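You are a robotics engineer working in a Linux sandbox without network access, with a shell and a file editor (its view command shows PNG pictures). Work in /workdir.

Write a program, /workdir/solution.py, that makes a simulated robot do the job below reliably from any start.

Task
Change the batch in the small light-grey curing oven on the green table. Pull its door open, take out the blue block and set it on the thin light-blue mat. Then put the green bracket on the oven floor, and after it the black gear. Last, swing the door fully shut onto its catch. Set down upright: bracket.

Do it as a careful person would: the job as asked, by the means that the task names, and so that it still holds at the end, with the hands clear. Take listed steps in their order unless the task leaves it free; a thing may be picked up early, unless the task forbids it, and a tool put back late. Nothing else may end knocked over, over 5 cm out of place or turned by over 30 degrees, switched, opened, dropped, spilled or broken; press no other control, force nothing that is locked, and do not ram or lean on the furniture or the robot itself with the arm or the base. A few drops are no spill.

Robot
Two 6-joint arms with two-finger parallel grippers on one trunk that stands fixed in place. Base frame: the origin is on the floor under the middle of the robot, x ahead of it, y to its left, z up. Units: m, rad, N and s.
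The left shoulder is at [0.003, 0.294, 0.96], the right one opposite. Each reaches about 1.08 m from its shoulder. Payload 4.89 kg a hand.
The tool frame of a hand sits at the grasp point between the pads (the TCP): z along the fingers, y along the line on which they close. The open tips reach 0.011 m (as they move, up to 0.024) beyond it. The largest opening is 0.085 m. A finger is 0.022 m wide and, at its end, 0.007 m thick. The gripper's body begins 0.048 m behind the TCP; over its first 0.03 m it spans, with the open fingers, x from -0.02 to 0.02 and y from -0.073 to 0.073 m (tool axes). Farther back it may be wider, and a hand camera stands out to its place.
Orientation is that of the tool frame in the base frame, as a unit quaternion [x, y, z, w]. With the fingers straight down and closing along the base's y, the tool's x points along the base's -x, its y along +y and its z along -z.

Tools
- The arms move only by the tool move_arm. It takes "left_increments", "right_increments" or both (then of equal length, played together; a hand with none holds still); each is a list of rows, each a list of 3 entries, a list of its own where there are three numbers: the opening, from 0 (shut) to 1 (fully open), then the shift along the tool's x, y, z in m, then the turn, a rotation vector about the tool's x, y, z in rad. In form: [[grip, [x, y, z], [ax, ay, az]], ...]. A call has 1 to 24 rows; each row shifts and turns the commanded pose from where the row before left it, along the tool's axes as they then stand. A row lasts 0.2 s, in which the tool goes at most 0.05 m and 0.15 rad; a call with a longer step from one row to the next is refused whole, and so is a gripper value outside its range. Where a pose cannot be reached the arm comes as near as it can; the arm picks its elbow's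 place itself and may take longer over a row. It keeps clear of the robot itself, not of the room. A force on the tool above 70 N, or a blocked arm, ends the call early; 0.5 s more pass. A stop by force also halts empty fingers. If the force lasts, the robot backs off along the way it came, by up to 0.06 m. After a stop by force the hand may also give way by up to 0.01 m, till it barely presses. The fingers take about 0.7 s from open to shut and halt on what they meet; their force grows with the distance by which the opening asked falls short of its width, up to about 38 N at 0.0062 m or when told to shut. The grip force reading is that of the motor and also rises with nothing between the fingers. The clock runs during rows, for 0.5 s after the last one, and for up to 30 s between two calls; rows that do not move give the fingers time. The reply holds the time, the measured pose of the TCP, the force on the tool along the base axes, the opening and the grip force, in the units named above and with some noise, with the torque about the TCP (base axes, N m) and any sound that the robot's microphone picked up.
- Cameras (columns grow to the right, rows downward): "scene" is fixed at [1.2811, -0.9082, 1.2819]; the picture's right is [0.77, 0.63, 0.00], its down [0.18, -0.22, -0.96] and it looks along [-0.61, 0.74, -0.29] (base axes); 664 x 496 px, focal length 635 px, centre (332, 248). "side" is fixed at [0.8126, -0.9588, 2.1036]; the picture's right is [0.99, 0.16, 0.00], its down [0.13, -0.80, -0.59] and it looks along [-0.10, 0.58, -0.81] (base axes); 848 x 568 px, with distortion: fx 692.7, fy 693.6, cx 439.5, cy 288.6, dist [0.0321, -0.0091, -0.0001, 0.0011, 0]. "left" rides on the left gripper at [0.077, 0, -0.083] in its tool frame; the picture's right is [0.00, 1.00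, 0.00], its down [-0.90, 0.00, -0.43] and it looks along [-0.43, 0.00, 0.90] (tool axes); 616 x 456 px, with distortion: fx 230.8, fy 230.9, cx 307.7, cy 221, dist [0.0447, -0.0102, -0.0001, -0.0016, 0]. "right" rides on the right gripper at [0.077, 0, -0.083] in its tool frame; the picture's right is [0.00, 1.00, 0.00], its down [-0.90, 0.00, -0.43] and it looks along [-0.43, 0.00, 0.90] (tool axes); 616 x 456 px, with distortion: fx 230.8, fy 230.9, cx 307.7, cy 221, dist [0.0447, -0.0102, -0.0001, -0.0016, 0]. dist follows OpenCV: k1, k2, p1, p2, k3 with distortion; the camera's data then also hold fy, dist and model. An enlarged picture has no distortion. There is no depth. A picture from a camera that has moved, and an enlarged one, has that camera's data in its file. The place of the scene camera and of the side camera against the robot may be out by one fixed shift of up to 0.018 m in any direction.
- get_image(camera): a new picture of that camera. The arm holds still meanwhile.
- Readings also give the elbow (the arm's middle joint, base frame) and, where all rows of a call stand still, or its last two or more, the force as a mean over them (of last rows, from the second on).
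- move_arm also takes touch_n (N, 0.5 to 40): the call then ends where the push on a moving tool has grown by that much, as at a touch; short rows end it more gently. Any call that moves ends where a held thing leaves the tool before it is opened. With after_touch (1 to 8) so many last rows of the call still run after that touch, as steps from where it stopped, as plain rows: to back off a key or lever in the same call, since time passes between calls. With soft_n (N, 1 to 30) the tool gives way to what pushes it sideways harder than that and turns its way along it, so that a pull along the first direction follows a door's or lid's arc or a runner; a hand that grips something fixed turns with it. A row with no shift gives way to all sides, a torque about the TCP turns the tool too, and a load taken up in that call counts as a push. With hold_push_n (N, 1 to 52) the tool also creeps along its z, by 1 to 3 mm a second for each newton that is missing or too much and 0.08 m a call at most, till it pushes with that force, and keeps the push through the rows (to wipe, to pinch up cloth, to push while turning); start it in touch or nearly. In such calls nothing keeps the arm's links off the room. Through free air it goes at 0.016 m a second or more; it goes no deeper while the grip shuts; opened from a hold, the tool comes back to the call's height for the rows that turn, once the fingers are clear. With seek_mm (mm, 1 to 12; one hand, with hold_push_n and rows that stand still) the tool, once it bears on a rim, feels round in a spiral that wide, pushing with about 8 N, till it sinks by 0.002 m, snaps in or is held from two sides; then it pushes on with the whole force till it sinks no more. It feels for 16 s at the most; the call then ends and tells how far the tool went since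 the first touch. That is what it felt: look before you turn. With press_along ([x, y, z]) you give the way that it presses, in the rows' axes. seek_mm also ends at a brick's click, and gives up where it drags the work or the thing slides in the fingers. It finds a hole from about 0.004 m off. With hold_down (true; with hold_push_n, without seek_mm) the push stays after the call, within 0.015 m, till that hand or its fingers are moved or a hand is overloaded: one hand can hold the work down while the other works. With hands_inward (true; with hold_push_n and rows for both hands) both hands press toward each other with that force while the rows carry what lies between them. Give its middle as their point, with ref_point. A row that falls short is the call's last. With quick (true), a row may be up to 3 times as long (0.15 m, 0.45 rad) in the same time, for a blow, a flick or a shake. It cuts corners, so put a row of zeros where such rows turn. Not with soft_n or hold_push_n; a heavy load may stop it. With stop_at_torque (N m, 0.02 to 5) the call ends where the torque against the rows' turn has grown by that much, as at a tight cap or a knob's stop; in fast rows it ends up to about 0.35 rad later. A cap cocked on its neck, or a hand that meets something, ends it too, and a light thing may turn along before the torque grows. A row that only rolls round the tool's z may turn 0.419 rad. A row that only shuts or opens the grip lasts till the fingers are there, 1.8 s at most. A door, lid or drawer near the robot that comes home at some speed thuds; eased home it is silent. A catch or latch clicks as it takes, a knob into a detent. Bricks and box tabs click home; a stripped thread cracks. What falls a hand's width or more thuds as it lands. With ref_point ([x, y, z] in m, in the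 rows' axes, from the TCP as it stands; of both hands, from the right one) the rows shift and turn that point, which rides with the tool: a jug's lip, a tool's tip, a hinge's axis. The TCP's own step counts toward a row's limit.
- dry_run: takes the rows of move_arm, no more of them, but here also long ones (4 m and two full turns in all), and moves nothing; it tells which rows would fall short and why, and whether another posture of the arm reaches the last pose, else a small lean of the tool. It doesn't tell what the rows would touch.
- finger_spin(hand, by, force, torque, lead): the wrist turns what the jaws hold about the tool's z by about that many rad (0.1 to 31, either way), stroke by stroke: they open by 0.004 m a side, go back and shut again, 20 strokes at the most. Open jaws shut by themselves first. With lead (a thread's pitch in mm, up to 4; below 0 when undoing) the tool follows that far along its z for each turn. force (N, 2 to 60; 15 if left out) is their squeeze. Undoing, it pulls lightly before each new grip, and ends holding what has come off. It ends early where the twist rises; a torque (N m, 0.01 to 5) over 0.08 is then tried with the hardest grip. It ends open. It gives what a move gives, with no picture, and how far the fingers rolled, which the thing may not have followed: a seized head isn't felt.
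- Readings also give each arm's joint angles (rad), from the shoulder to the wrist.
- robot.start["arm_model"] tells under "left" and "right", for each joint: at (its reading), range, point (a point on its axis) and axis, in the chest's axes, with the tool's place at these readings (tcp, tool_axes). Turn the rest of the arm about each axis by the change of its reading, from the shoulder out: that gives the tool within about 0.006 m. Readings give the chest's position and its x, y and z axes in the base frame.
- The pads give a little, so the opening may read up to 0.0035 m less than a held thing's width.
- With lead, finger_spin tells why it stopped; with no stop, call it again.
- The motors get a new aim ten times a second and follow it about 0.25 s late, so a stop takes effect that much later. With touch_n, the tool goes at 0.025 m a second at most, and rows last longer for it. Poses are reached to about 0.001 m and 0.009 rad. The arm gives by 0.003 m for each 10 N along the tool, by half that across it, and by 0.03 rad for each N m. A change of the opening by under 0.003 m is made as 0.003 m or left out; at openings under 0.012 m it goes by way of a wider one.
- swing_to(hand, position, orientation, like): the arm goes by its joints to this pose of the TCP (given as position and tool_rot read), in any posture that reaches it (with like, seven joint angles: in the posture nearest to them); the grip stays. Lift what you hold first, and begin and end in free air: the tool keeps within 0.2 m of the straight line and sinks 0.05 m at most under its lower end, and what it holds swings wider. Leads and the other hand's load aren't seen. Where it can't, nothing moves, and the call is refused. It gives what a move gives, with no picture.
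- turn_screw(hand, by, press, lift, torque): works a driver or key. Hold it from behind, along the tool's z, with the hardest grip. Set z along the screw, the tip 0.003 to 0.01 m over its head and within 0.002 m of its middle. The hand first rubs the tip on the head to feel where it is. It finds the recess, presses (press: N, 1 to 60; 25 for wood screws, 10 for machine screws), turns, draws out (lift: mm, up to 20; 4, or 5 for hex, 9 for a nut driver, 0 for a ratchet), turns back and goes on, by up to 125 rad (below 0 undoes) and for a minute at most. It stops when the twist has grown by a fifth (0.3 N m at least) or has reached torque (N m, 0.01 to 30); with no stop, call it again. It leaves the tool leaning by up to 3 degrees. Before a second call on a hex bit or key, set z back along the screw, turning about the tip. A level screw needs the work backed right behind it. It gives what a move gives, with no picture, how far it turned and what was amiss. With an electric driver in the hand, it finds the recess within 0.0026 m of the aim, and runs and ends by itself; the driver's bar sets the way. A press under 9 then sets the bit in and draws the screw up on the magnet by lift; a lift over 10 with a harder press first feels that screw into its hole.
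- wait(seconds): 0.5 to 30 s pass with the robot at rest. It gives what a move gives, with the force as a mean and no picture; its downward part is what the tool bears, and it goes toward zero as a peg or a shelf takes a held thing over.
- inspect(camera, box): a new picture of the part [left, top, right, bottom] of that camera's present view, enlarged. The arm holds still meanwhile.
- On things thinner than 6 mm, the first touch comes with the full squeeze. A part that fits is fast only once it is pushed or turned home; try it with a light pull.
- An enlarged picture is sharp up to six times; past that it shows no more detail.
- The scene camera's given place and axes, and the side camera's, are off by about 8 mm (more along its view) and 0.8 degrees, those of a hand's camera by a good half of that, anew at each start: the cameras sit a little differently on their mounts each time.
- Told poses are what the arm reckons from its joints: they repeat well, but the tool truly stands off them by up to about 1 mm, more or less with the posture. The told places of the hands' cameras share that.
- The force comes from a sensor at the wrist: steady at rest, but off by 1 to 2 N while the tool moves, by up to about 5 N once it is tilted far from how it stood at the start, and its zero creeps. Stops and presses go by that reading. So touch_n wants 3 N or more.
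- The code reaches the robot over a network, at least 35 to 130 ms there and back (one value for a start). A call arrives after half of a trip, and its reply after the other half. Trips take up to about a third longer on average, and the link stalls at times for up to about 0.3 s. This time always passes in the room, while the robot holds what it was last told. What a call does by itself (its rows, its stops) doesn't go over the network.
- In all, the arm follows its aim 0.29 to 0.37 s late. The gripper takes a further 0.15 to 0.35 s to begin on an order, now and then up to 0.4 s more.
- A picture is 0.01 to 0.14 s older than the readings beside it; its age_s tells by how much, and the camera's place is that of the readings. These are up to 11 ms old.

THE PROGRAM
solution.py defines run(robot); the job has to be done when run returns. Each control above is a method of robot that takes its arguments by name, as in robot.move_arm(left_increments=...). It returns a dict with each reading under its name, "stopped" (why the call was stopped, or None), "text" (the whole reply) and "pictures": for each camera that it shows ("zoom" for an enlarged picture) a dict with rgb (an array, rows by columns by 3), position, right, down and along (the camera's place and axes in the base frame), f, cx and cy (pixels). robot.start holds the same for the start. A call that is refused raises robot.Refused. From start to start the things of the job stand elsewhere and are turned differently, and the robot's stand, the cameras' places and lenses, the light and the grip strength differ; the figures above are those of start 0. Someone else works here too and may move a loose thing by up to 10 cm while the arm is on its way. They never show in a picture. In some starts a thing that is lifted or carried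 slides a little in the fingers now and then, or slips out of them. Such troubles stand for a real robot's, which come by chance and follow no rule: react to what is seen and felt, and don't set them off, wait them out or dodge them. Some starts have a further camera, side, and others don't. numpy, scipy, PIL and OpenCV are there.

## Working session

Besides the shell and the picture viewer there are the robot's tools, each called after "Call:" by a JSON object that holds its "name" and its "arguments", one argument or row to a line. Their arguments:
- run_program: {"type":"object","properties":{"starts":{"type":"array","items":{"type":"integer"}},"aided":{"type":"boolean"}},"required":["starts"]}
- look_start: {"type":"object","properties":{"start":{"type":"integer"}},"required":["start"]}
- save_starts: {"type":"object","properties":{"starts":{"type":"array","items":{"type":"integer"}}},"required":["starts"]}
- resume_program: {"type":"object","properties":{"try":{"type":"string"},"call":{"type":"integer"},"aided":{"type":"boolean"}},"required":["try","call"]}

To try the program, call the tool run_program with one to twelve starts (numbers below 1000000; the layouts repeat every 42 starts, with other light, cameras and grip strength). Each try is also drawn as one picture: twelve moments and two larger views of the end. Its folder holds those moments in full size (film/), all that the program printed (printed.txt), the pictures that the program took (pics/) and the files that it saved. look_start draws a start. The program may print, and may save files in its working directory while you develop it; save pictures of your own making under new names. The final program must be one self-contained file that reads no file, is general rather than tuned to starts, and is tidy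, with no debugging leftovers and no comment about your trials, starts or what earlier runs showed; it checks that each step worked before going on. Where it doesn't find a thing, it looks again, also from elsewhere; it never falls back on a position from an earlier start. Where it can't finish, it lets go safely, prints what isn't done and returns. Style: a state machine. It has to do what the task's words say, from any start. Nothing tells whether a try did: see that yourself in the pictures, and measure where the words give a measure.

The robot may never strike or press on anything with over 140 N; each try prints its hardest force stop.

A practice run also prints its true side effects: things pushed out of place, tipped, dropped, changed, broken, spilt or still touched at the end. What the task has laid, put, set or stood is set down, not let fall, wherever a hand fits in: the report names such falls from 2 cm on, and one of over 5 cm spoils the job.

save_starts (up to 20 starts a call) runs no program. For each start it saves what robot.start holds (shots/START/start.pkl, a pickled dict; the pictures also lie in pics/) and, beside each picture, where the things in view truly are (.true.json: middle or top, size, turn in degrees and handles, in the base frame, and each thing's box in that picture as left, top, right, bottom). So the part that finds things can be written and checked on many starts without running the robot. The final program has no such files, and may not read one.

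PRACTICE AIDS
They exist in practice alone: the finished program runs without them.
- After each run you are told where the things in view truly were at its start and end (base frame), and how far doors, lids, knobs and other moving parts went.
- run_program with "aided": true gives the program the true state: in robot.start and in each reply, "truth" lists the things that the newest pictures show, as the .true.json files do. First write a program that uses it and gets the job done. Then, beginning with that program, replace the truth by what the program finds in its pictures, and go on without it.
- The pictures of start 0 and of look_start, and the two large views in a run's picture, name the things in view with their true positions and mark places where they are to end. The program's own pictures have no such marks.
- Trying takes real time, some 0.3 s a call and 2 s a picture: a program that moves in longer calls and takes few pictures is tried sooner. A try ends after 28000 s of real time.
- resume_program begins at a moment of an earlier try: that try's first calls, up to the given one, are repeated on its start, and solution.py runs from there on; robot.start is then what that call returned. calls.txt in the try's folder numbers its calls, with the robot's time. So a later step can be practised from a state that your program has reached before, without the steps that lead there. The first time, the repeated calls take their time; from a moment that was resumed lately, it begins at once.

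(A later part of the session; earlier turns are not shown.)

```bash
cd /workdir; cat src/d_motion.py src/e_oven.py src/f_things.py
```

```text
# ---------------------------------------------------------------------------
# Moving a hand
# ---------------------------------------------------------------------------

class Hand:
    """One arm with its gripper; turns poses into the rows of move_arm."""

    def __init__(self, robot, side):
        self.robot, self.side = robot, side
        self.arm = Arm(side, robot.start)
        self.reading = robot.start
        self.aim = self.measured()
        self.opening = MAX_OPENING
        self.heard_click = False
        self.snags = []

    def read(self, name):
        return np.array(self.reading[f"{self.side}_{name}"], float)

    def measured(self):
        return pose(Rotation.from_quat(self.read("tool_rot")).as_matrix(), self.read("position"))

    def joints(self):
        return np.delete(self.read("joint angles"), 2)

    def width(self):
        return float(self.read("grip_width"))

    def balls(self, padding):
        tool = np.vstack([hand_balls(self.width()), finger_balls(self.width())])
        parts = self.arm.balls(self.joints(), tool)
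        return np.vstack([middles[0] for middles, _ in parts]), np.concatenate([radii for _, radii in parts]) + padding

    def feel(self, poses, **options):
        """Goes through the poses, one a row. Returns why it was stopped, or None."""
        grip = float(np.clip(self.opening / MAX_OPENING, 0, 1))
        for first in range(0, len(poses), 24):
            rows, before = [], self.aim
            for T in poses[first:first + 24]:
                step = np.linalg.inv(before) @ T
                rows.append([grip, step[:3, 3].tolist(), Rotation.from_matrix(step[:3, :3]).as_rotvec().tolist()])
                before = T
            self.reading = self.robot.move_arm(**{f"{self.side}_increments": rows}, **options)
            self.aim = before
            self.heard_click |= "click" in self.reading["text"]
            debug_move(self, len(rows), options)  # DBG
            remarks = [line for line in self.reading["text"].splitlines() if "out of reach" in line or "leant on" in line]
            why = self.reading["stopped"] or "; ".join(remarks)
            if why or "hold_push_n" in options:
                self.aim = self.measured()
            if why:
                return why
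        return None

    def follow(self, poses, **options):
        why = self.feel(poses, **options)
        if why:
            if "left the tool" not in why:
                self.snags.append(self.arm.wrists(self.joints())[0])
            raise Trouble(why)

    def line(self, *corners, step=0.03, **options):
        self.follow(through([self.aim, *corners], step)[1:], **options)

    def travel(self, way):
        """Follows the corners of a way through joint space."""
        fine = np.vstack([np.linspace(a, b, 2 + int(np.abs(b - a).max() / 0.01))[1:] for a, b in zip(way, way[1:])])
        path = self.arm.forward(fine)
        turns = Rotation.from_matrix(path[:-1, :3, :3].transpose(0, 2, 1) @ path[1:, :3, :3]).magnitude()
        shifts = np.linalg.norm(np.diff(path[:, :3, 3], axis=0), axis=1)
        cost = np.max([turns / 0.135, shifts / 0.045, np.abs(np.diff(fine, axis=0)).max(1, initial=0) / 0.2], 0)
        progress = np.append(0, np.cumsum(cost))
        marks = np.linspace(0, progress[-1], math.ceil(progress[-1]) + 1)[1:]
        q = np.column_stack([np.interp(marks, progress, column) for column in fine.T])
        self.follow(through([self.aim, *self.arm.forward(np.vstack([q[:-1], way[-1:]]))], 0.049, 0.145)[1:])

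    def grip(self, opening):
        if opening != self.opening:
            self.opening = opening
            self.follow([self.aim])

    def lower(self, depth, force):
        """Sinks by up to `depth` until the hand meets something. Returns whether it did."""
        why = self.feel(between(self.aim, shifted(self.aim, -depth * UP), 0.0015), touch_n=force)
        if why and "as much as was asked" not in why:
            raise Trouble(why)
        return bool(why)

    def rest(self):
        self.reading = self.robot.wait(seconds=0.5)
        far, turn = pose_gap(self.aim, self.measured())
        if far > 0.004 or turn > 0.025:
            debug_note("resync", round(far, 4), round(turn, 3))  # DBG
            self.aim = self.measured()


# ---------------------------------------------------------------------------
# Finding the oven, and with it how each camera sits on its mount
# ---------------------------------------------------------------------------

def ramp(value, low, high):
    return np.clip((value - low) / (high - low), 0, 1)


def sample(image, view, points, outside=0.0):
    """The values that an image of this view shows at points of the base frame."""
    pixels = view.project(points).astype(np.float32).reshape(-1, points.shape[-2], 2)
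    values = cv2.remap(image, pixels, None, cv2.INTER_LINEAR, borderMode=cv2.BORDER_CONSTANT, borderValue=outside)
    return values.reshape(points.shape[:-1] + image.shape[2:])


def oven_patches():
    """Spots on and round the shut oven: place, outward direction, kind of colour and weight."""
    front, right, left = (0, -1, 0), (1, 0, 0), (-1, 0, 0)
    spots = []

    def add(xs, ys, zs, normal, kind, weight=1.0):
        spots.extend((np.array([x, y, z]), np.array(normal), kind, weight) for x in xs for y in ys for z in zs)

    add((0.32, 0.38), (0.02,), (0.97, 1.08, 1.155), front, "dark", 2.0)
    add((0.03, 0.15, 0.27), (0.0,), (0.97, 1.08, 1.155), front, "light")
    add((0.03, 0.15, 0.32, 0.38), (0.02,), (0.92, 1.186), front, "light")
    add((0.4,), (0.05, 0.2, 0.35), (0.97, 1.08, 1.155), right, "dark")
    add((0.4,), (0.05, 0.2, 0.35), (0.92, 1.186), right, "light")
    add((0.0,), (0.05, 0.2, 0.35), (0.97, 1.186), left, "light")
    add((0.02, 0.2, 0.37), (0.045, 0.2, 0.35), (1.198,), UP, "light")
    add((0.44, 0.55, 0.7, 0.85), (-0.28, -0.15, -0.02), (TABLE_Z,), UP, "green", 0.7)
    add((0.44,), (0.1, 0.3), (TABLE_Z,), right, "green", 0.7)
    return spots


def oven_guesses(views, count=4):
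    """The likeliest poses of the oven, from its black panel, light shell and the green table beside it."""
    cell, pad = 0.012, 80
    xs, ys = np.arange(0.15, 1.1, cell), np.arange(-0.8, 1.0, cell)
    wide = np.stack(np.meshgrid(xs[0] + cell * np.arange(-pad, len(xs) + pad),
                                ys[0] + cell * np.arange(-pad, len(ys) + pad), indexing="ij"), -1)
    patches = oven_patches()
    seen = []
    for view in views:
        rgb = cv2.GaussianBlur(view.rgb, (0, 0), 1.5).astype(np.float32) + 4
        red, green, blue = np.log(rgb).transpose(2, 0, 1)
        value, tint = rgb.max(-1), 1 - rgb.min(-1) / rgb.max(-1)
        greenish = ramp(green - (red + blue) / 2, 0.01, 0.05) * ramp(red - green, 0.12, 0.04) * ramp(blue - green, 0.0, -0.04)
        kinds = {"dark": ramp(value, 70, 45), "green": greenish * ramp(value, 40, 60),
                 "light": ramp(value, 70, 110) * ramp(tint, 0.3, 0.2) * (1 - greenish)}
        clear = view.unblocked()
        maps = {(kind, z): sample(((kinds[kind] - 0.5) * clear).astype(np.float32), view, np.insert(wide, 2, z, -1))
                for kind, z in {(kind, place[2]) for place, _, kind, _ in patches}}
        seen.append((view.T[:3, 3], maps))
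    yaws = np.radians(np.arange(-170, -9, 5))
    score = np.zeros((len(yaws), len(xs), len(ys)), np.float32)
    for k, yaw in enumerate(yaws):
        for place, normal, kind, weight in patches:
            offset, normal = rot_z(yaw) @ place, rot_z(yaw) @ normal
            i, j = pad + np.round(offset[:2] / cell).astype(int)
            for eye, maps in seen:
                facing = (eye - offset) @ normal - xs[:, None] * normal[0] - ys * normal[1] > 0.04
                score[k] += weight * facing * maps[kind, place[2]][i:i + len(xs), j:j + len(ys)]
    peaks = np.argwhere(score == ndimage.maximum_filter(score, 9))
    peaks = peaks[np.argsort(-score[tuple(peaks.T)])[:count]]
    return [flat_pose(xs[i], ys[j], 0, yaws[k]) for k, i, j in peaks]


def oven_edges(eye, shut):
    """The oven's clear edges as seen from `eye`: both ends, and the side that is the lighter."""
    left, jamb, right, front, back = -0.004, 0.2977, 0.3968, 0.022, 0.381
    foot, head, top = 0.9404, 1.1726, 1.1975
    edges = [((jamb + 0.008, front, foot), (right, front, foot), -UP),
             ((jamb + 0.008, 0.021, head), (right, 0.021, head), UP),
             ((0.312, 0.02, 1.1186), (0.3824, 0.02, 1.1186), UP), ((0.312, 0.02, 1.141), (0.3824, 0.02, 1.141), -UP),
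             ((0.312, 0.02, 1.1186), (0.312, 0.02, 1.141), (1, 0, 0)), ((0.3824, 0.02, 1.1186), (0.3824, 0.02, 1.141), (-1, 0, 0))]
    if eye[0] > right + 0.02:
        edges += [((right, front, foot), (right, back, foot), -UP), ((right, front, head), (right, back, head), UP)]
    elif eye[0] < right - 0.01:
        edges += [((right, front, foot), (right, front, head), (1, 0, 0))]
    if eye[2] > top + 0.03:
        edges += [((left, 0.021, top), (right, 0.021, top), UP)]
        edges += [((left, front, top), (left, back, top), (1, 0, 0))] * int(eye[0] > left)
        edges += [((right, front, top), (right, back, top), (-1, 0, 0))] * int(eye[0] < right)
    if shut:
        depth = 0.0046 if eye[0] < 0.2956 else 0.0179
        edges += [((0.2956, depth, 0.945), (0.2956, depth, 1.168), (-1, 0, 0))]
        edges += [((0.02, 0.0179, 1.1681), (0.2956, 0.0179, 1.1681), (0, -1, 0))] * int(eye[2] > 1.19)
    else:
        edges += [((jamb, front, foot), (jamb, front + 0.1, foot), (-1, 0, 0))]
    return np.array(edges, float)


def edge_profiles(view, T, edges, blockers, reach):
    """Points along edges that stand in frame T, their normals in the picture, and the contrast across them."""
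    parts = np.linspace(0.1, 0.9, 10)[:, None, None]
    points = (edges[:, 0] + parts * (edges[:, 1] - edges[:, 0])).reshape(-1, 3)
    along, lighter = (np.tile(v, (len(parts), 1)) for v in (edges[:, 1] - edges[:, 0], edges[:, 2]))
    at, ahead, beside = (view.project(apply(T, points + 1e-3 * v)) for v in (0, along, lighter))
    tangent = (ahead - at) / (np.linalg.norm(ahead - at, axis=1, keepdims=True) + 1e-12)
    normal = tangent[:, ::-1] * (1, -1)
    normal *= np.sign((normal * (beside - at)).sum(1, keepdims=True))
    offsets = np.arange(-reach, reach + 0.01, 0.5)
    grid = at[:, None, None] + offsets[:, None, None] * normal[:, None, None] + np.array([[-2], [0], [2]]) * tangent[:, None, None]
    profile = ndimage.map_coordinates(view.grey(), [grid[..., 1], grid[..., 0]], order=1, mode="nearest").mean(-1)
    slope = 2 * ndimage.gaussian_filter1d(profile, 1.5, axis=1, order=1)
    eye = apply(np.linalg.inv(T), view.T[:3, 3])
    shown = view.inside(at, 4) & ~hidden(eye, points, blockers) & (sample(view.unblocked(), view, apply(T, points)) > 0.5)
    return points[shown], at[shown], normal[shown], offsets, slope[shown]


def match_oven(view, oven, shut, slack):
    """Where the picture shows the oven's edges, if the oven stands within `slack` of its pose."""
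    eye = apply(np.linalg.inv(oven), view.T[:3, 3])
    scale = view.f[0] / np.linalg.norm(eye - (0.3, 0.05, 1.05))
    wide, narrow = max(2, round(slack * scale)), max(2.0, 0.3 * slack * scale)
    body = [(OVEN_LO + 0.005, OVEN_HI - 0.005), (DOOR_LO + 0.004, DOOR_HI - 0.004)] if shut else [
        (np.add(lo, 0.004), np.subtract(hi, 0.004)) for lo, hi in oven_walls()]
    points, at, normal, offsets, slope = edge_profiles(view, oven, oven_edges(eye, shut), body, math.ceil(1.5 * wide + narrow))
    if len(points) < 15:
        return None
    rows = np.arange(len(points))
    shifts = np.stack(np.meshgrid(*[np.arange(-wide, wide + 1)] * 2), -1).reshape(-1, 2)
    across = shifts @ normal.T
    soft = ndimage.gaussian_filter1d(np.clip(slope, 0, 20), narrow, axis=1)
    gain = soft[rows, np.round(2 * (across - offsets[0])).astype(int)].sum(1)
    centre = across[np.argmax(gain * (1 - 0.1 * (shifts ** 2).sum(1) / wide ** 2))]
    near = np.exp(-0.5 * ((offsets - centre[:, None]) / narrow) ** 2) * (np.abs(offsets - centre[:, None]) < 1.6 * narrow)
    k = np.clip((slope * near).argmax(1), 1, len(offsets) - 2)
    a, b, c = slope[rows, k - 1], slope[rows, k], slope[rows, k + 1]
    found = offsets[k] + 0.5 * np.clip(0.5 * (a - c) / np.minimum(a - 2 * b + c, -1e-6), -1, 1)
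    return view, points, at + found[:, None] * normal, normal, ramp(b, 4, 20)


def fit_oven(views, oven, mounts, slacks, shut=True):
    """Refines the oven's pose and the cameras' mounts together. Also tells how many edge points fit."""
    cameras = sorted({view.camera for view in views})
    hand, fixed = [0.004, 0.004, 0.007] + [0.006] * 3, [0.008, 0.008, 0.014] + [0.009] * 3
    sigma = np.concatenate([[0.1] * 3] + [hand if name in ("left", "right") else fixed for name in cameras])
    prior = np.append([*oven[:2, 3], yaw_of(oven)], np.zeros(6 * len(cameras)))
    x = np.concatenate([prior[:3]] + [mounts.get(name, np.zeros(6)) for name in cameras])

    def unpack(x):
        return flat_pose(x[0], x[1], 0, x[2]), dict(zip(cameras, x[3:].reshape(-1, 6)))

    def misses(x, matches):
        oven, mounts = unpack(x)
        return np.concatenate([((view.project(apply(oven, points), nudged(view.told, mounts[view.camera])) - target) * normal).sum(1)
                               for view, points, target, normal, _ in matches])

    for slack in slacks:
        oven, mounts = unpack(x)
        for view in views:
            view.T = nudged(view.told, mounts[view.camera])
        matches = [m for m in (match_oven(view, oven, shut, slack) for view in views) if m]
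        if not matches:
            return oven, mounts, 0.0
        weight = np.concatenate([m[4] for m in matches])
        width = max(0.6, 150 * slack)

        def residuals(x):
            miss = misses(x, matches)
            return np.append(np.sign(miss) * np.sqrt(np.log1p((miss / width) ** 2)) * weight, (x - prior) / sigma)

        x = optimize.least_squares(residuals, x, x_scale=sigma, max_nfev=10).x
    oven, mounts = unpack(x)
    for view in views:
        view.T = nudged(view.told, mounts[view.camera])
    return oven, mounts, float((weight * (np.abs(misses(x, matches)) < 0.7)).sum())


def best_oven(views, guesses):
    """The best fit from these guesses and from poses round the best of them."""
    fits = [fit_oven(views, guess, {}, (0.07, 0.04, 0.02, 0.02, 0.008, 0.003)) for guess in guesses]
    oven = max(fits, key=lambda fit: fit[2])[0]
    for x, y in ((0, 0), (0.05, 0), (-0.05, 0), (0, 0.05), (0, -0.05)):
        fits.append(fit_oven(views, oven @ flat_pose(x, y, 0, 0), {}, (0.025, 0.015, 0.008, 0.004, 0.003)))
    oven, mounts, _ = max(fits, key=lambda fit: fit[2])
    return fit_oven(views, oven, mounts, (0.003, 0.002))


# ---------------------------------------------------------------------------
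# The loose things. Each has its origin under its middle and x along its length.
# ---------------------------------------------------------------------------

Grasp = collections.namedtuple("Grasp", "hold opening width cost skew", defaults=[0.0])


def tip_pose(point, heading, pitch, roll=0.0, opening=0.0):
    """The tool pose at which the lowest edge of the fingertips lies at `point`."""
    level = tool_axes(heading, pitch)
    return pose(level @ rot_z(roll), point + level @ (0.011, 0, -tip_reach(opening)))


def grasps(edges, headings, openings, width):
    """Grasps from each heading, with the fingertips' lowest edge at each place (point, set-back, cost)."""
    return [Grasp(tip_pose(point - rot_z(rad(heading)) @ (back, 0, 0), rad(heading), rad(pitch), roll, width),
                  opening, width, cost + 0.3 * (max(openings) - opening))
            for point, back, cost in edges for heading in headings for opening in openings
            for pitch in (24, 28, 33, 39, 45, 52, 60, 70, 80) for roll in (0, np.pi)]


def pinches(point, closing, opening, width):
    """Grasps from all round the line on which the jaws close, with the fingertips a little past the point."""
    first = turned_onto((0, 1, 0), closing)
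    turns = [first @ Rotation.from_euler("YZ", (angle, roll), degrees=True).as_matrix()
             for angle in range(0, 360, 15) for roll in (0, 180)]
    return [Grasp(backed(pose(R, point), tip_reach(width) - 0.008), opening, width, 0.002) for R in turns]


class Thing:
    """A thing made of boxes or, if round, of upright cylinders.

    `ups` are its directions that can point up when it is at rest, `halfway` those from which it can be set upright.
    `pinches` serve where the usual grasps can't.
    """

    def __init__(self, name, boxes, yaws, ups, halfway, grasp_list, pinch_list, is_round=False):
        self.name, self.boxes, self.is_round = name, np.array(boxes), is_round
        self.yaws, self.ups, self.halfway = np.radians(yaws), ups, halfway
        self.grasps, self.pinches = grasp_list, pinch_list
        self.T = None
        ring = np.array([(math.cos(a), math.sin(a)) for a in np.arange(16) * np.pi / 8])
        self.parts = [np.array([(*(hi[0] * xy), z) for xy in ring for z in (lo[2], hi[2])] if is_round
                               else list(itertools.product(*zip(lo, hi)))) for lo, hi in self.boxes]
        self.corners = np.vstack(self.parts)
        self.skin = self.corners if is_round else np.unique(np.vstack(
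            [np.linspace(a, b, 5) for part in self.parts for a in part for b in part if (a != b).sum() == 1]), axis=0)
        self.middle = self.skin.mean(0)

    def rest(self, up):
        """The thing's pose when it rests with this direction up and its middle over the origin."""
        R = turned_onto(np.divide(up, np.linalg.norm(up)), UP)
        return pose(R, (*-(R @ self.middle)[:2], -(self.corners @ R[2]).min()))

    def core(self):
        """Points of the base frame that lie well inside the thing's outline."""
        return apply(self.T, 0.7 * self.skin + 0.3 * self.middle)

    def obstacle(self, T=None, touchable=False, doubt=0.0):
        """The thing as an obstacle, widened by the doubt about its place."""
        boxes = self.boxes + doubt * np.array([(-1, -1, 0), (1, 1, 0)])
        return Boxes(self.T if T is None else T, boxes, touchable, self.is_round, 0.016 + doubt)


def make_block():
    square = grasps([((0, 0, 0.004), back, 0.06 * back) for back in (-0.004, 0.01, 0.024)], (0, 180), (0.078,), 0.05)
    askew = [grasp._replace(skew=rad(skew), cost=grasp.cost + 0.0025) for grasp in square for skew in (-8, 8)]
    return Thing("block", [((-0.045, -0.025, 0), (0.045, 0.025, 0.025))], yaws=range(0, 180, 45),
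                 ups=np.eye(3), halfway=[(1, 0, 0), (-1, 0, 0)], grasp_list=square + askew,
                 pinch_list=pinches((0, 0, 0.017), (0, 1, 0), 0.082, 0.05) + pinches((0, 0, 0.0125), UP, 0.06, 0.025))


def make_bracket():
    foot, leg = ((-0.05, -0.025, 0), (0.05, 0.025, 0.006)), ((-0.05, -0.025, 0), (-0.044, 0.025, 0.06))
    faces = [((-0.047, 0, 0.019), -0.005, 0.0), ((-0.047, 0, 0.034), 0.002, 0.002)]
    return Thing("bracket", [foot, leg], yaws=range(0, 360, 45),
                 ups=[*np.eye(3), (0, -1, 0), (-54, 0, -94)], halfway=[(0, 1, 0), (0, -1, 0)],
                 grasp_list=grasps(faces, (90, 270), (0.036, 0.026), 0.006),
                 pinch_list=(pinches((-0.047, 0, 0.036), (1, 0, 0), 0.036, 0.006) + pinches((0.015, 0, 0.003), UP, 0.036, 0.006)
                             + pinches((-0.045, 0, 0.04), (0, 1, 0), 0.075, 0.05)))


def make_gear():
    disc, hub = ((-0.03, -0.03, 0), (0.03, 0.03, 0.02)), ((-0.0125, -0.0125, 0), (0.0125, 0.0125, 0.04))
    spokes = [rot_z(rad(angle))[0] for angle in range(0, 360, 15)]
    return Thing("gear", [disc, hub], yaws=[0], is_round=True,
                 ups=[UP, (1, 0, 0), (20, 0, -17.5), (1e-6, 0, -1)], halfway=spokes[::2],
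                 grasp_list=grasps([((0, 0, 0.024), -0.001, 0.0)], range(0, 360, 15), (0.052, 0.042), 0.025),
                 pinch_list=[grasp for spoke in spokes[:12] for grasp in pinches((0, 0, 0.016), spoke, MAX_OPENING, 0.0615)])


class Room:
    """What the robot knows of its surroundings."""

    def __init__(self, oven):
        self.oven, self.door = oven, 0.0
        self.block, self.bracket, self.gear = self.things = make_block(), make_bracket(), make_gear()
        cells = Clutter.cells()
        self.clutter = Clutter(oven, np.where(cells[..., 1] > 0, 0.25, 0.1) * (cells[..., 0] > 0.3))
        self.mat = self.tone = self.mat_tone = None

    def local(self, T):
        return np.linalg.inv(self.oven) @ T

    def in_oven(self, T):
        x, y, z = self.local(T)[:3, 3]
        return bool(CAVITY_LO[0] < x < CAVITY_HI[0] and 0 < y < CAVITY_HI[1] and FLOOR_Z - 0.005 < z < CAVITY_HI[2])

    def mat_margin(self, points):
        """How far inside the mat's outline points lie."""
        return (MAT_HALF - np.abs(apply(np.linalg.inv(self.mat), points)[..., :2])).min(-1)

    def level(self, point):
        return MAT_Z if self.mat is not None and self.mat_margin(point) > -0.02 else TABLE_Z

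    def under(self, T):
        """The resting pose straight below a pose."""
        over_floor = self.in_oven(flat_pose(*T[:2, 3], FLOOR_Z, 0.0))
        return flat_pose(*T[:2, 3], FLOOR_Z if over_floor else self.level(T[:3, 3]), yaw_of(T))

    def stands(self, T):
        """Whether a thing at this pose stands upright on the table, the mat or the oven's floor."""
        return bool(T[2, 2] > 0.999 and abs(T[2, 3] - self.under(T)[2, 3]) < 0.004)

    def door_gap(self, thing, T):
        """How far a thing at this pose stays from the swinging door; a low one passes under it."""
        x, y, z = apply(self.local(T), thing.skin).T
        swept = (z > DOOR_LO[2]) & (y < DOOR_HI[1]) & (x > -0.1)
        return float(np.hypot(x, y)[swept].min(initial=9.0) - DOOR_HI[0])

    def table_top(self):
        """What the shoulders' housings have to keep off."""
        if self.mat is None:
            return [Boxes(self.oven, [((-0.14, -0.40, 0), (2.4, 0.6, 1))])]
        return [Boxes(self.oven, [((-0.05, TABLE_EDGE, 0), (2.4, 0.6, 1))]), Boxes(self.mat, [((*-MAT_HALF, -1), (*MAT_HALF, 1))])]

    def fixtures(self):
        return [Boxes(self.oven, oven_walls()[1:] + [DIAL, BACK_WALL]), Boxes(self.oven, [oven_walls()[0], BENCH], True),
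                Boxes(np.eye(4), ROBOT_BODY), self.clutter]

    def obstacles(self, without=None):
        return (self.fixtures() + [Boxes(door_pose(self.oven, self.door), door_boxes())]
                + [thing.obstacle() for thing in self.things if thing.T is not None and thing is not without])
```

```bash
cd /workdir; cat src/g_sight.py
```

```text
# ---------------------------------------------------------------------------
# Seeing the loose things, the mat and the clutter
# ---------------------------------------------------------------------------

# For each brightness, the blueness that parts the block from the glow it casts on the oven's walls.
BLUE_ENOUGH = (4, 8, 16, 24, 32, 64, 128, 200, 255), (0.4, 0.62, 0.88, 0.92, 0.82, 0.56, 0.46, 0.38, 0.3)
REST_BONUS = 1.08


def in_sight(room, view, points):
    """Which points of the oven's frame the view can show."""
    return (sample(view.unblocked(), view, apply(room.oven, points)) > 0.5) & ~shielded(room.local(view.T)[:3, 3], points, view.door)


def tones(view):
    """Brightness, and the logarithms of red and of blue over green, with the grain smoothed out."""
    rgb = cv2.GaussianBlur(view.rgb.astype(np.float32), (0, 0), 1.0 if view.f[0] < 300 else 2.0) + 1.0
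    return np.dstack([rgb.max(-1), np.log(rgb[..., 0] / rgb[..., 1]), np.log(rgb[..., 2] / rgb[..., 1])])


def dark_part(view, points):
    """The box of the picture round points that it shows only dimly, or None if they are well lit or out of view."""
    pixels = view.project(points)
    shown = view.inside(pixels)
    if shown.mean() < 0.5 or np.percentile(sample(tones(view), view, points)[shown, 0], 80) > 50:
        return None
    low, high = pixels[shown].min(0), pixels[shown].max(0)
    margin = 25 + 0.25 * (high - low).max()
    return np.clip([low - margin, high + margin], 0, view.size).astype(int).ravel().tolist()


def usual_tone(room, views, points):
    """The usual brightness and tint at points of the oven's frame, in the views of one camera."""
    return np.median(np.vstack([sample(tones(view), view, apply(room.oven, points))[in_sight(room, view, points)]
                                for view in views]), 0)


def table_tone(room, views):
    return usual_tone(room, views, np.array(list(itertools.product(np.arange(0.42, 0.8, 0.01), np.arange(-0.3, -0.1, 0.01), [TABLE_Z]))))


def mat_tone(room, views):
    points = np.array(list(itertools.product(*np.linspace(-0.9 * MAT_HALF, 0.9 * MAT_HALF, 21).T, [0.0])))
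    return usual_tone(room, views, apply(room.local(room.mat), points))


def likeness(room, view, name):
    """How much each pixel looks like the named thing, from 0 to 1."""
    tone = tones(view)
    light, red, blue = tone[..., 0] / room.tone[0], tone[..., 1] - room.tone[1], tone[..., 2] - room.tone[2]
    if name == "block":
        return ramp((blue - 0.5 * red) / np.interp(tone[..., 0], *BLUE_ENOUGH), 0.82, 1.18)
    if name == "glaring block":
        pale = ramp(tone[..., 2] - room.mat_tone[2], 0.04, 0.08) * ramp(tone[..., 2] + 0.4 * tone[..., 1], -0.01, 0.02)
        return pale * ramp(tone[..., 0] / room.mat_tone[0], 0.6, 0.75)
    if name == "bracket":
        return ramp(-red, 0.2, 0.4) * ramp(-blue, 0.0, 0.2)
    if name == "gear":
        return ramp(light, 0.55, 0.35) * ramp(np.hypot(red, blue - 0.1), 0.55, 0.35)
    mat = ramp(blue - red, 0.05, 0.11) * ramp(np.hypot(red + 0.08, blue - 0.16), 0.24, 0.18) * ramp(light, 0.45, 0.6) * (red < 0.02)
    if name == "mat":
        return np.maximum(mat, cv2.blur(view.rgb[..., 1:].min(-1), (3, 3)) > 238)
    table = ramp(np.abs(red), 0.09, 0.05) * ramp(np.abs(blue), 0.14, 0.09) * ramp(light, 0.25, 0.4)
    return np.maximum(mat, table * (1 - 0.6 * ramp(tone[..., 0], 235, 250)))


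def from_above(room, view, image, z):
    """The image laid out on the table's cells at height z; NaN where the view can't show them."""
    points = np.insert(Clutter.cells(), 2, z, -1)
    return np.where(in_sight(room, view, points), sample(image.astype(np.float32), view, apply(room.oven, points)), np.nan)


def mat_votes(room, views, z):
    votes = np.array([from_above(room, view, likeness(room, view, "mat"), z) - 0.5 for view in views])
    return (np.nansum(votes, 0) / np.maximum(np.isfinite(votes).sum(0), 1)).astype(np.float32)


def find_mat(room, views):
    """The mat's pose; the one known so far, if any, unless the views clearly show another."""
    votes = mat_votes(room, views, MAT_Z)
    votes[Clutter.cells()[..., 1] > OVEN_LO[1] + 0.01] = -0.5
    square = np.stack(np.meshgrid(*[np.arange(-25, 26) * Clutter.CELL] * 2, indexing="ij"), -1)
    best = (0.2, room.mat)
    if room.mat is not None:
        shape = ramp(room.mat_margin(apply(room.oven, np.insert(Clutter.cells(), 2, MAT_Z, -1))), -0.005, 0.005)
        best = (max(0.2, (votes * shape).sum() * Clutter.CELL ** 2 / (4 * MAT_HALF.prod()) + 0.03), room.mat)
    for yaw in np.radians(np.arange(0, 180, 2)):
        shape = ramp((MAT_HALF - np.abs(square @ rot_z(yaw)[:2, :2])).min(-1), -0.005, 0.005)
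        score = cv2.filter2D(votes, -1, (shape / shape.sum()).astype(np.float32), borderType=cv2.BORDER_CONSTANT)
        i, j = np.unravel_index(score.argmax(), score.shape)
        best = max(best, (score[i, j], room.oven @ flat_pose(Clutter.X[i], Clutter.Y[j], MAT_Z, yaw)), key=lambda fit: fit[0])
    return best[1]


def clutter_heights(room, views):
    """How high other things stand on the table: each cell is filled up to where the views see past it onto bare ground."""
    cells = np.insert(Clutter.cells(), 2, MAT_Z, -1)
    grounds = [cv2.erode(likeness(room, view, "ground"), np.ones((3, 3))) for view in views]
    filled, heights = np.ones(cells.shape[:2], bool), np.zeros(cells.shape[:2])
    for z in TABLE_Z + np.arange(0.004, 0.25, Clutter.CELL):
        filled &= np.nansum([from_above(room, view, ground, z) for view, ground in zip(views, grounds)], 0) < 0.7
        heights += filled * Clutter.CELL
    x, y, _ = np.moveaxis(cells, -1, 0)
    heights = np.where(y < 0.05, np.minimum(heights, 0.11), heights) * ((y > -0.305) & (x > np.where(y > -0.005, 0.415, 0.0)))
    inside = room.mat_margin(apply(room.oven, cells))
    heights = np.where(inside > -0.015, 0.017 * (inside > 0.015) * (mat_votes(room, views, MAT_Z + 0.004) < 0.1), heights)
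    apart = np.min([thing.obstacle().distance(apply(room.oven, cells)) for thing in (room.bracket, room.gear)], 0)
    heights[apart < 0.014] = 0
    heights[(apart < 0.06) & ~ndimage.binary_opening(heights > 0, np.ones((4, 4)))] = 0
    return heights


class Patch:
    """The part of a view round a thing: 1 where it shows the thing's colour, -1 where not, 0 where it's blocked."""

    def __init__(self, view, evidence, centre):
        self.view = view
        pixels = view.project(centre + np.array(list(itertools.product((-0.09, 0.09), (-0.09, 0.09), (0.0, 0.06)))))
        self.corner, far = np.clip([pixels.min(0), pixels.max(0)], -20, view.size + 20)
        self.scale = 200 / max((far - self.corner).max(), 1)
        size = np.maximum((far - self.corner) * self.scale, 1).astype(int).tolist()
        self.values = cv2.warpAffine(evidence, self.scale * np.column_stack([np.eye(2), -self.corner]), size)
        depth = max((centre - view.T[:3, 3]) @ view.T[:3, 2], 0.1)
        self.pixel = depth / (view.f[0] * self.scale)
        self.weight = self.pixel ** 2 / depth

    def outline(self, thing, T):
        mask = np.zeros(self.values.shape, np.uint8)
        pixels = ((self.view.project(apply(T, thing.corners)) - self.corner) * self.scale * 8).round().astype(np.int32)
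        for part in np.split(pixels, len(thing.parts)):
            cv2.fillConvexPoly(mask, cv2.convexHull(part), 1, shift=3)
        return mask

    def score(self, thing, T):
        return self.weight * cv2.sumElems(cv2.copyTo(self.values, self.outline(thing, T)))[0]

    def match(self, thing, T):
        """The share of the thing's outline that its colour fills, less that of a rim round it; None if too little shows."""
        inner = self.outline(thing, T)
        distance = cv2.distanceTransform(1 - inner, cv2.DIST_L2, 3) * self.pixel
        shown = self.values != 0
        if (inner * shown).sum() * self.pixel ** 2 < 0.0009:
            return None
        rim = (distance > 0.004) & (distance < 0.016) & shown
        return float((self.values[(inner > 0) & shown] > 0).mean() - (self.values[rim] > 0).sum() / max(rim.sum(), 1))


def joint_match(patches, thing, T):
    """How well the better half of the patches match a pose; None if none shows enough of it."""
    matches = sorted(m for m in (patch.match(thing, T) for patch in patches) if m is not None)
    return float(np.mean(matches[len(matches) // 2 - (len(matches) == 2):])) if matches else None


def climb(score, x, steps):
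    """The nearest top of a score, by trying steps along each axis and halving them."""
    x, top = np.array(x, float), score(x)
    for size in (1, 0.5, 0.25, 0.125):
        moves = np.vstack([np.diag(steps), -np.diag(steps)]) * size
        moves = moves[moves.any(1)]
        for _ in range(12):
            before = top
            for move in moves:
                value = score(x + move)
                if value > top:
                    x, top = x + move, value
            if top == before:
                break
    return top, x


def beside(room, view, lo, hi):
    """1 for the pixels that look past a box of the oven's frame, else 0."""
    mask = np.ones(view.rgb.shape[:2], np.float32)
    pixels = view.project(apply(room.oven, list(itertools.product(*np.linspace(lo, hi, 8).T))))
    pixels = pixels[view.inside(pixels, -400)]
    if len(pixels):
        cv2.fillConvexPoly(mask, cv2.convexHull(pixels.round().astype(np.int32)), 0.0)
    return mask


def evidence_of(room, view, thing, in_oven):
    """For each pixel, from 1 where it shows the thing to -1 where it doesn't; 0 where it can't tell."""
    alike, shown = likeness(room, view, thing.name), view.unblocked()
    if thing is room.block:
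        alike = np.maximum(alike, likeness(room, view, "glaring block") * beside(room, view, OVEN_LO, OVEN_HI))
    if thing is not room.gear:
        shown *= tones(view)[..., 0] > 3.5
    elif in_oven:
        shown *= beside(room, view, (CAVITY_HI[0], OVEN_LO[1], 0.935), (OVEN_HI[0], OVEN_LO[1], OVEN_HI[2]))
    else:
        shown *= beside(room, view, OVEN_LO + 0.035 * UP, OVEN_HI)
    return ((2 * alike - 0.999) * shown).astype(np.float32)


def find_thing(room, views, thing, in_oven, near=None):
    """The pose of an upright thing in the oven or on the table and how well it matches the views, or None."""
    z = FLOOR_Z if in_oven else TABLE_Z
    evidence = [evidence_of(room, view, thing, in_oven) for view in views]
    votes = np.array([from_above(room, view, image, z + rise) for view, image in zip(views, evidence) for rise in (0.005, 0.02)])
    votes = np.nansum(votes + 1, 0) / (np.isfinite(votes).sum(0) + 1)
    votes = ndimage.gaussian_filter(votes, 1.5) - 0.8 * ndimage.gaussian_filter(votes, 4)
    x, y = np.moveaxis(Clutter.cells(), -1, 0)
    region = (x > 0.03) & (x < 0.29) & (y > 0.02) & (y < 0.35) if in_oven else (y > -0.39) & (y < np.where(x > 0.41, 0.2, 0.01))
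    if near is not None:
        region &= np.linalg.norm(Clutter.cells() - room.local(near)[:2, 3], axis=-1) < 0.14
    votes *= region
    peaks = np.argwhere((votes == ndimage.maximum_filter(votes, 5)) & (votes > max(0.05, 0.4 * votes.max())))
    centres = [apply(room.oven, (x[i, j], y[i, j], z)) for i, j in peaks[np.argsort(-votes[tuple(peaks.T)])[:4]]]
    found = []
    for centre in centres + ([] if near is None else [np.append(near[:2, 3], z)]):
        above = apply(np.linalg.inv(room.oven), centre + 0.02 * UP)[None]
        patches = [Patch(view, image, centre) for view, image in zip(views, evidence) if in_sight(room, view, above)[0]]

        def score(p):
            return sum(patch.score(thing, flat_pose(p[0], p[1], z, p[2])) for patch in patches)

        steps = (0.006, 0.006, 0.0 if thing.is_round else 0.16)
        _, p = max((climb(score, (*centre[:2], yaw), steps) for yaw in thing.yaws), key=lambda fit: fit[0])
        T = flat_pose(p[0], p[1], z if in_oven else room.level(np.append(p[:2], z)), p[2])
        match = joint_match(patches, thing, T)
        outline = apply(room.local(T), thing.corners)[:, :2]
        within = (outline > (CAVITY_LO[0] - 0.008, -0.06)).all() and (outline < CAVITY_HI[:2] + 0.008).all()
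        if match is not None and (within or not in_oven):
            found.append((T, match))
    return max(found, key=lambda fit: fit[1], default=None)


def coloured_spots(room, views, evidence, near):
    """The points round a place at which the views best agree to show a lump of a thing's colour."""
    cells = np.moveaxis(np.mgrid[-26:27, -26:27, -3.5:18], 0, -1) * 0.006 + (*room.local(near)[:2, 3], TABLE_Z)
    votes = np.array([sample(image, view, apply(room.oven, cells)) * in_sight(room, view, cells) for view, image in zip(views, evidence)])
    solid = ramp(np.minimum(votes, 1.5 * votes).sum(0), 0.8, 0.8 * max(len(views), 2))
    lumps = ndimage.gaussian_filter(solid, 1.8) - ndimage.gaussian_filter(solid, 5)
    peaks = np.argwhere((lumps == ndimage.maximum_filter(lumps, 9)) & (lumps > max(0.04, 0.35 * lumps.max())))
    spots = []
    for peak in peaks[np.argsort(-lumps[tuple(peaks.T)])[:3]]:
        weights = solid * (np.linalg.norm(cells - cells[tuple(peak)], axis=-1) < 0.055)
        spots.append(apply(room.oven, np.average(cells.reshape(-1, 3), 0, weights.ravel())))
    return spots


def fit_lying(room, patches, thing, spot):
    """The thing's pose near a point: at rest on level ground, unless a leaning one fits clearly better."""

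    def score(T):
        return sum(patch.score(thing, T) for patch in patches)

    def best_climbs(posed, firsts, steps, count):
        firsts = sorted(firsts, key=lambda p: -score(posed(p)))[:count]
        return [posed(climb(lambda p: score(posed(p)), p, steps)[1]) for p in firsts]

    def leaning(p):
        R = Rotation.from_rotvec(p[3:6]).as_matrix() @ Rotation.from_rotvec(p[6:]).as_matrix()
        return pose(R, spot + p[:3] - R @ thing.middle)

    def possible(T):
        x, y, z = apply(room.local(T), thing.skin).T
        return z.min() > TABLE_Z - 0.006 and not ((x < OVEN_HI[0]) & (y > OVEN_LO[1] + 0.005) & (z < FLOOR_Z - 0.006)).any()

    turns = Rotation.random(600, random_state=0).as_rotvec()
    fits = [(score(T), T) for T in best_climbs(leaning, np.hstack([np.zeros((600, 6)), turns]), [0.006] * 3 + [0.2] * 3 + [0] * 3, 8)]
    for z, up in itertools.product((room.level(spot), FLOOR_Z), thing.ups):
        rest, firsts = thing.rest(up), [(*spot[:2], yaw) for yaw in np.arange(12) * np.pi / 6]
        for T in best_climbs(lambda p: flat_pose(p[0], p[1], z, p[2]) @ rest, firsts, (0.006, 0.006, 0.2), 3):
            if z < FLOOR_Z or room.in_oven(flat_pose(*apply(T, thing.middle)[:2], z, 0.0)):
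                fits.append((REST_BONUS * score(T), T))
    debug_fits(thing, fits, possible)  # DBG
    T = max(fits, key=lambda fit: (possible(fit[1]), fit[0]))[1]
    face_down = thing is room.block and T[:3, 2] @ (UP - 0.2 * room.oven[:3, 1]) < 0
    return T @ pose(np.diag([1.0, -1.0, -1.0]), (0, 0, 0.025)) if face_down else T


def find_lying(room, views, thing, near):
    """The pose of a thing that lies anyhow round a place and how well it matches the views, or None."""
    x, y, _ = room.local(near)[:3, 3]
    evidence = [evidence_of(room, view, thing, x < CAVITY_HI[0] + 0.03 and y > -0.07) for view in views]
    found = []
    for spot in coloured_spots(room, views, evidence, near):
        patches = [Patch(view, image, spot - 0.03 * UP) for view, image in zip(views, evidence)
                   if in_sight(room, view, apply(np.linalg.inv(room.oven), spot)[None])[0]]
        if len(patches) > 1:
            T = fit_lying(room, patches, thing, spot)
            found.append((T, joint_match(patches, thing, T) or 0.0))
            if found[-1][1] > 0.85:
                break
    return max(found, key=lambda fit: fit[1], default=None)


def door_angle(room, views):
    """The angle at which the door's edges best fit those in the views."""
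    (x0, x1), faces, ends = (0.03, 0.2956), (0.0046, 0.0179), (0.9306, 1.1681)
    edges = [((x0, y, z), (x1, y, z)) for y in faces for z in ends] + [((x1, y, ends[0]), (x1, y, ends[1])) for y in faces]
    edges += [(HANDLE + (x, 0, -0.055), HANDLE + (x, 0, 0.055)) for x in (-HANDLE_RADIUS, HANDLE_RADIUS)]
    marks = np.concatenate([np.linspace(a, b, 14) for a, b in edges])
    along = np.repeat([np.subtract(b, a) for a, b in edges], 14, 0)
    angles = np.radians(np.arange(0, 108, 0.5))
    turns = np.array([rot_z(angle) for angle in angles])
    points, score = marks @ turns, np.zeros(len(angles))
    for view in views:
        grey = cv2.GaussianBlur(view.grey(), (0, 0), 1.3)
        slopes = sample(np.dstack(np.gradient(grey)), view, apply(room.oven, points))
        tangent = view.project(apply(room.oven, points + 1e-3 * along @ turns)) - view.project(apply(room.oven, points))
        tangent /= np.linalg.norm(tangent, axis=-1, keepdims=True) + 1e-12
        across = np.abs(slopes[..., 0] * tangent[..., 0] - slopes[..., 1] * tangent[..., 1])
        lengthwise = np.abs(slopes[..., 0] * tangent[..., 1] + slopes[..., 1] * tangent[..., 0])
        shown = sample(view.unblocked(), view, apply(room.oven, points)) > 0.5
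        eye = room.local(view.T)[:3, 3]
        shown &= ~hidden(eye, points, np.array(oven_walls()))
        shown &= ~np.array([hidden(turn @ eye, marks, [(DOOR_LO + 0.004, DOOR_HI - 0.004)]) for turn in turns])
        score += ((ramp(across - 2 * lengthwise, 0.5, 5) - 0.25) * shown).sum(1)
    return float(angles[np.argmax(score)])


def seen_offset(room, view, thing):
    """How far across the line of sight the view shows the thing from its place, and how well it matches there."""
    patch = Patch(view, evidence_of(room, view, thing, room.in_oven(thing.T)), thing.T[:3, 3])
    _, shift = climb(lambda p: patch.score(thing, shifted(thing.T, view.T[:3, :2] @ p)), (0.0, 0.0), (0.004, 0.004))
    return float(np.linalg.norm(shift)), patch.match(thing, thing.T)
```

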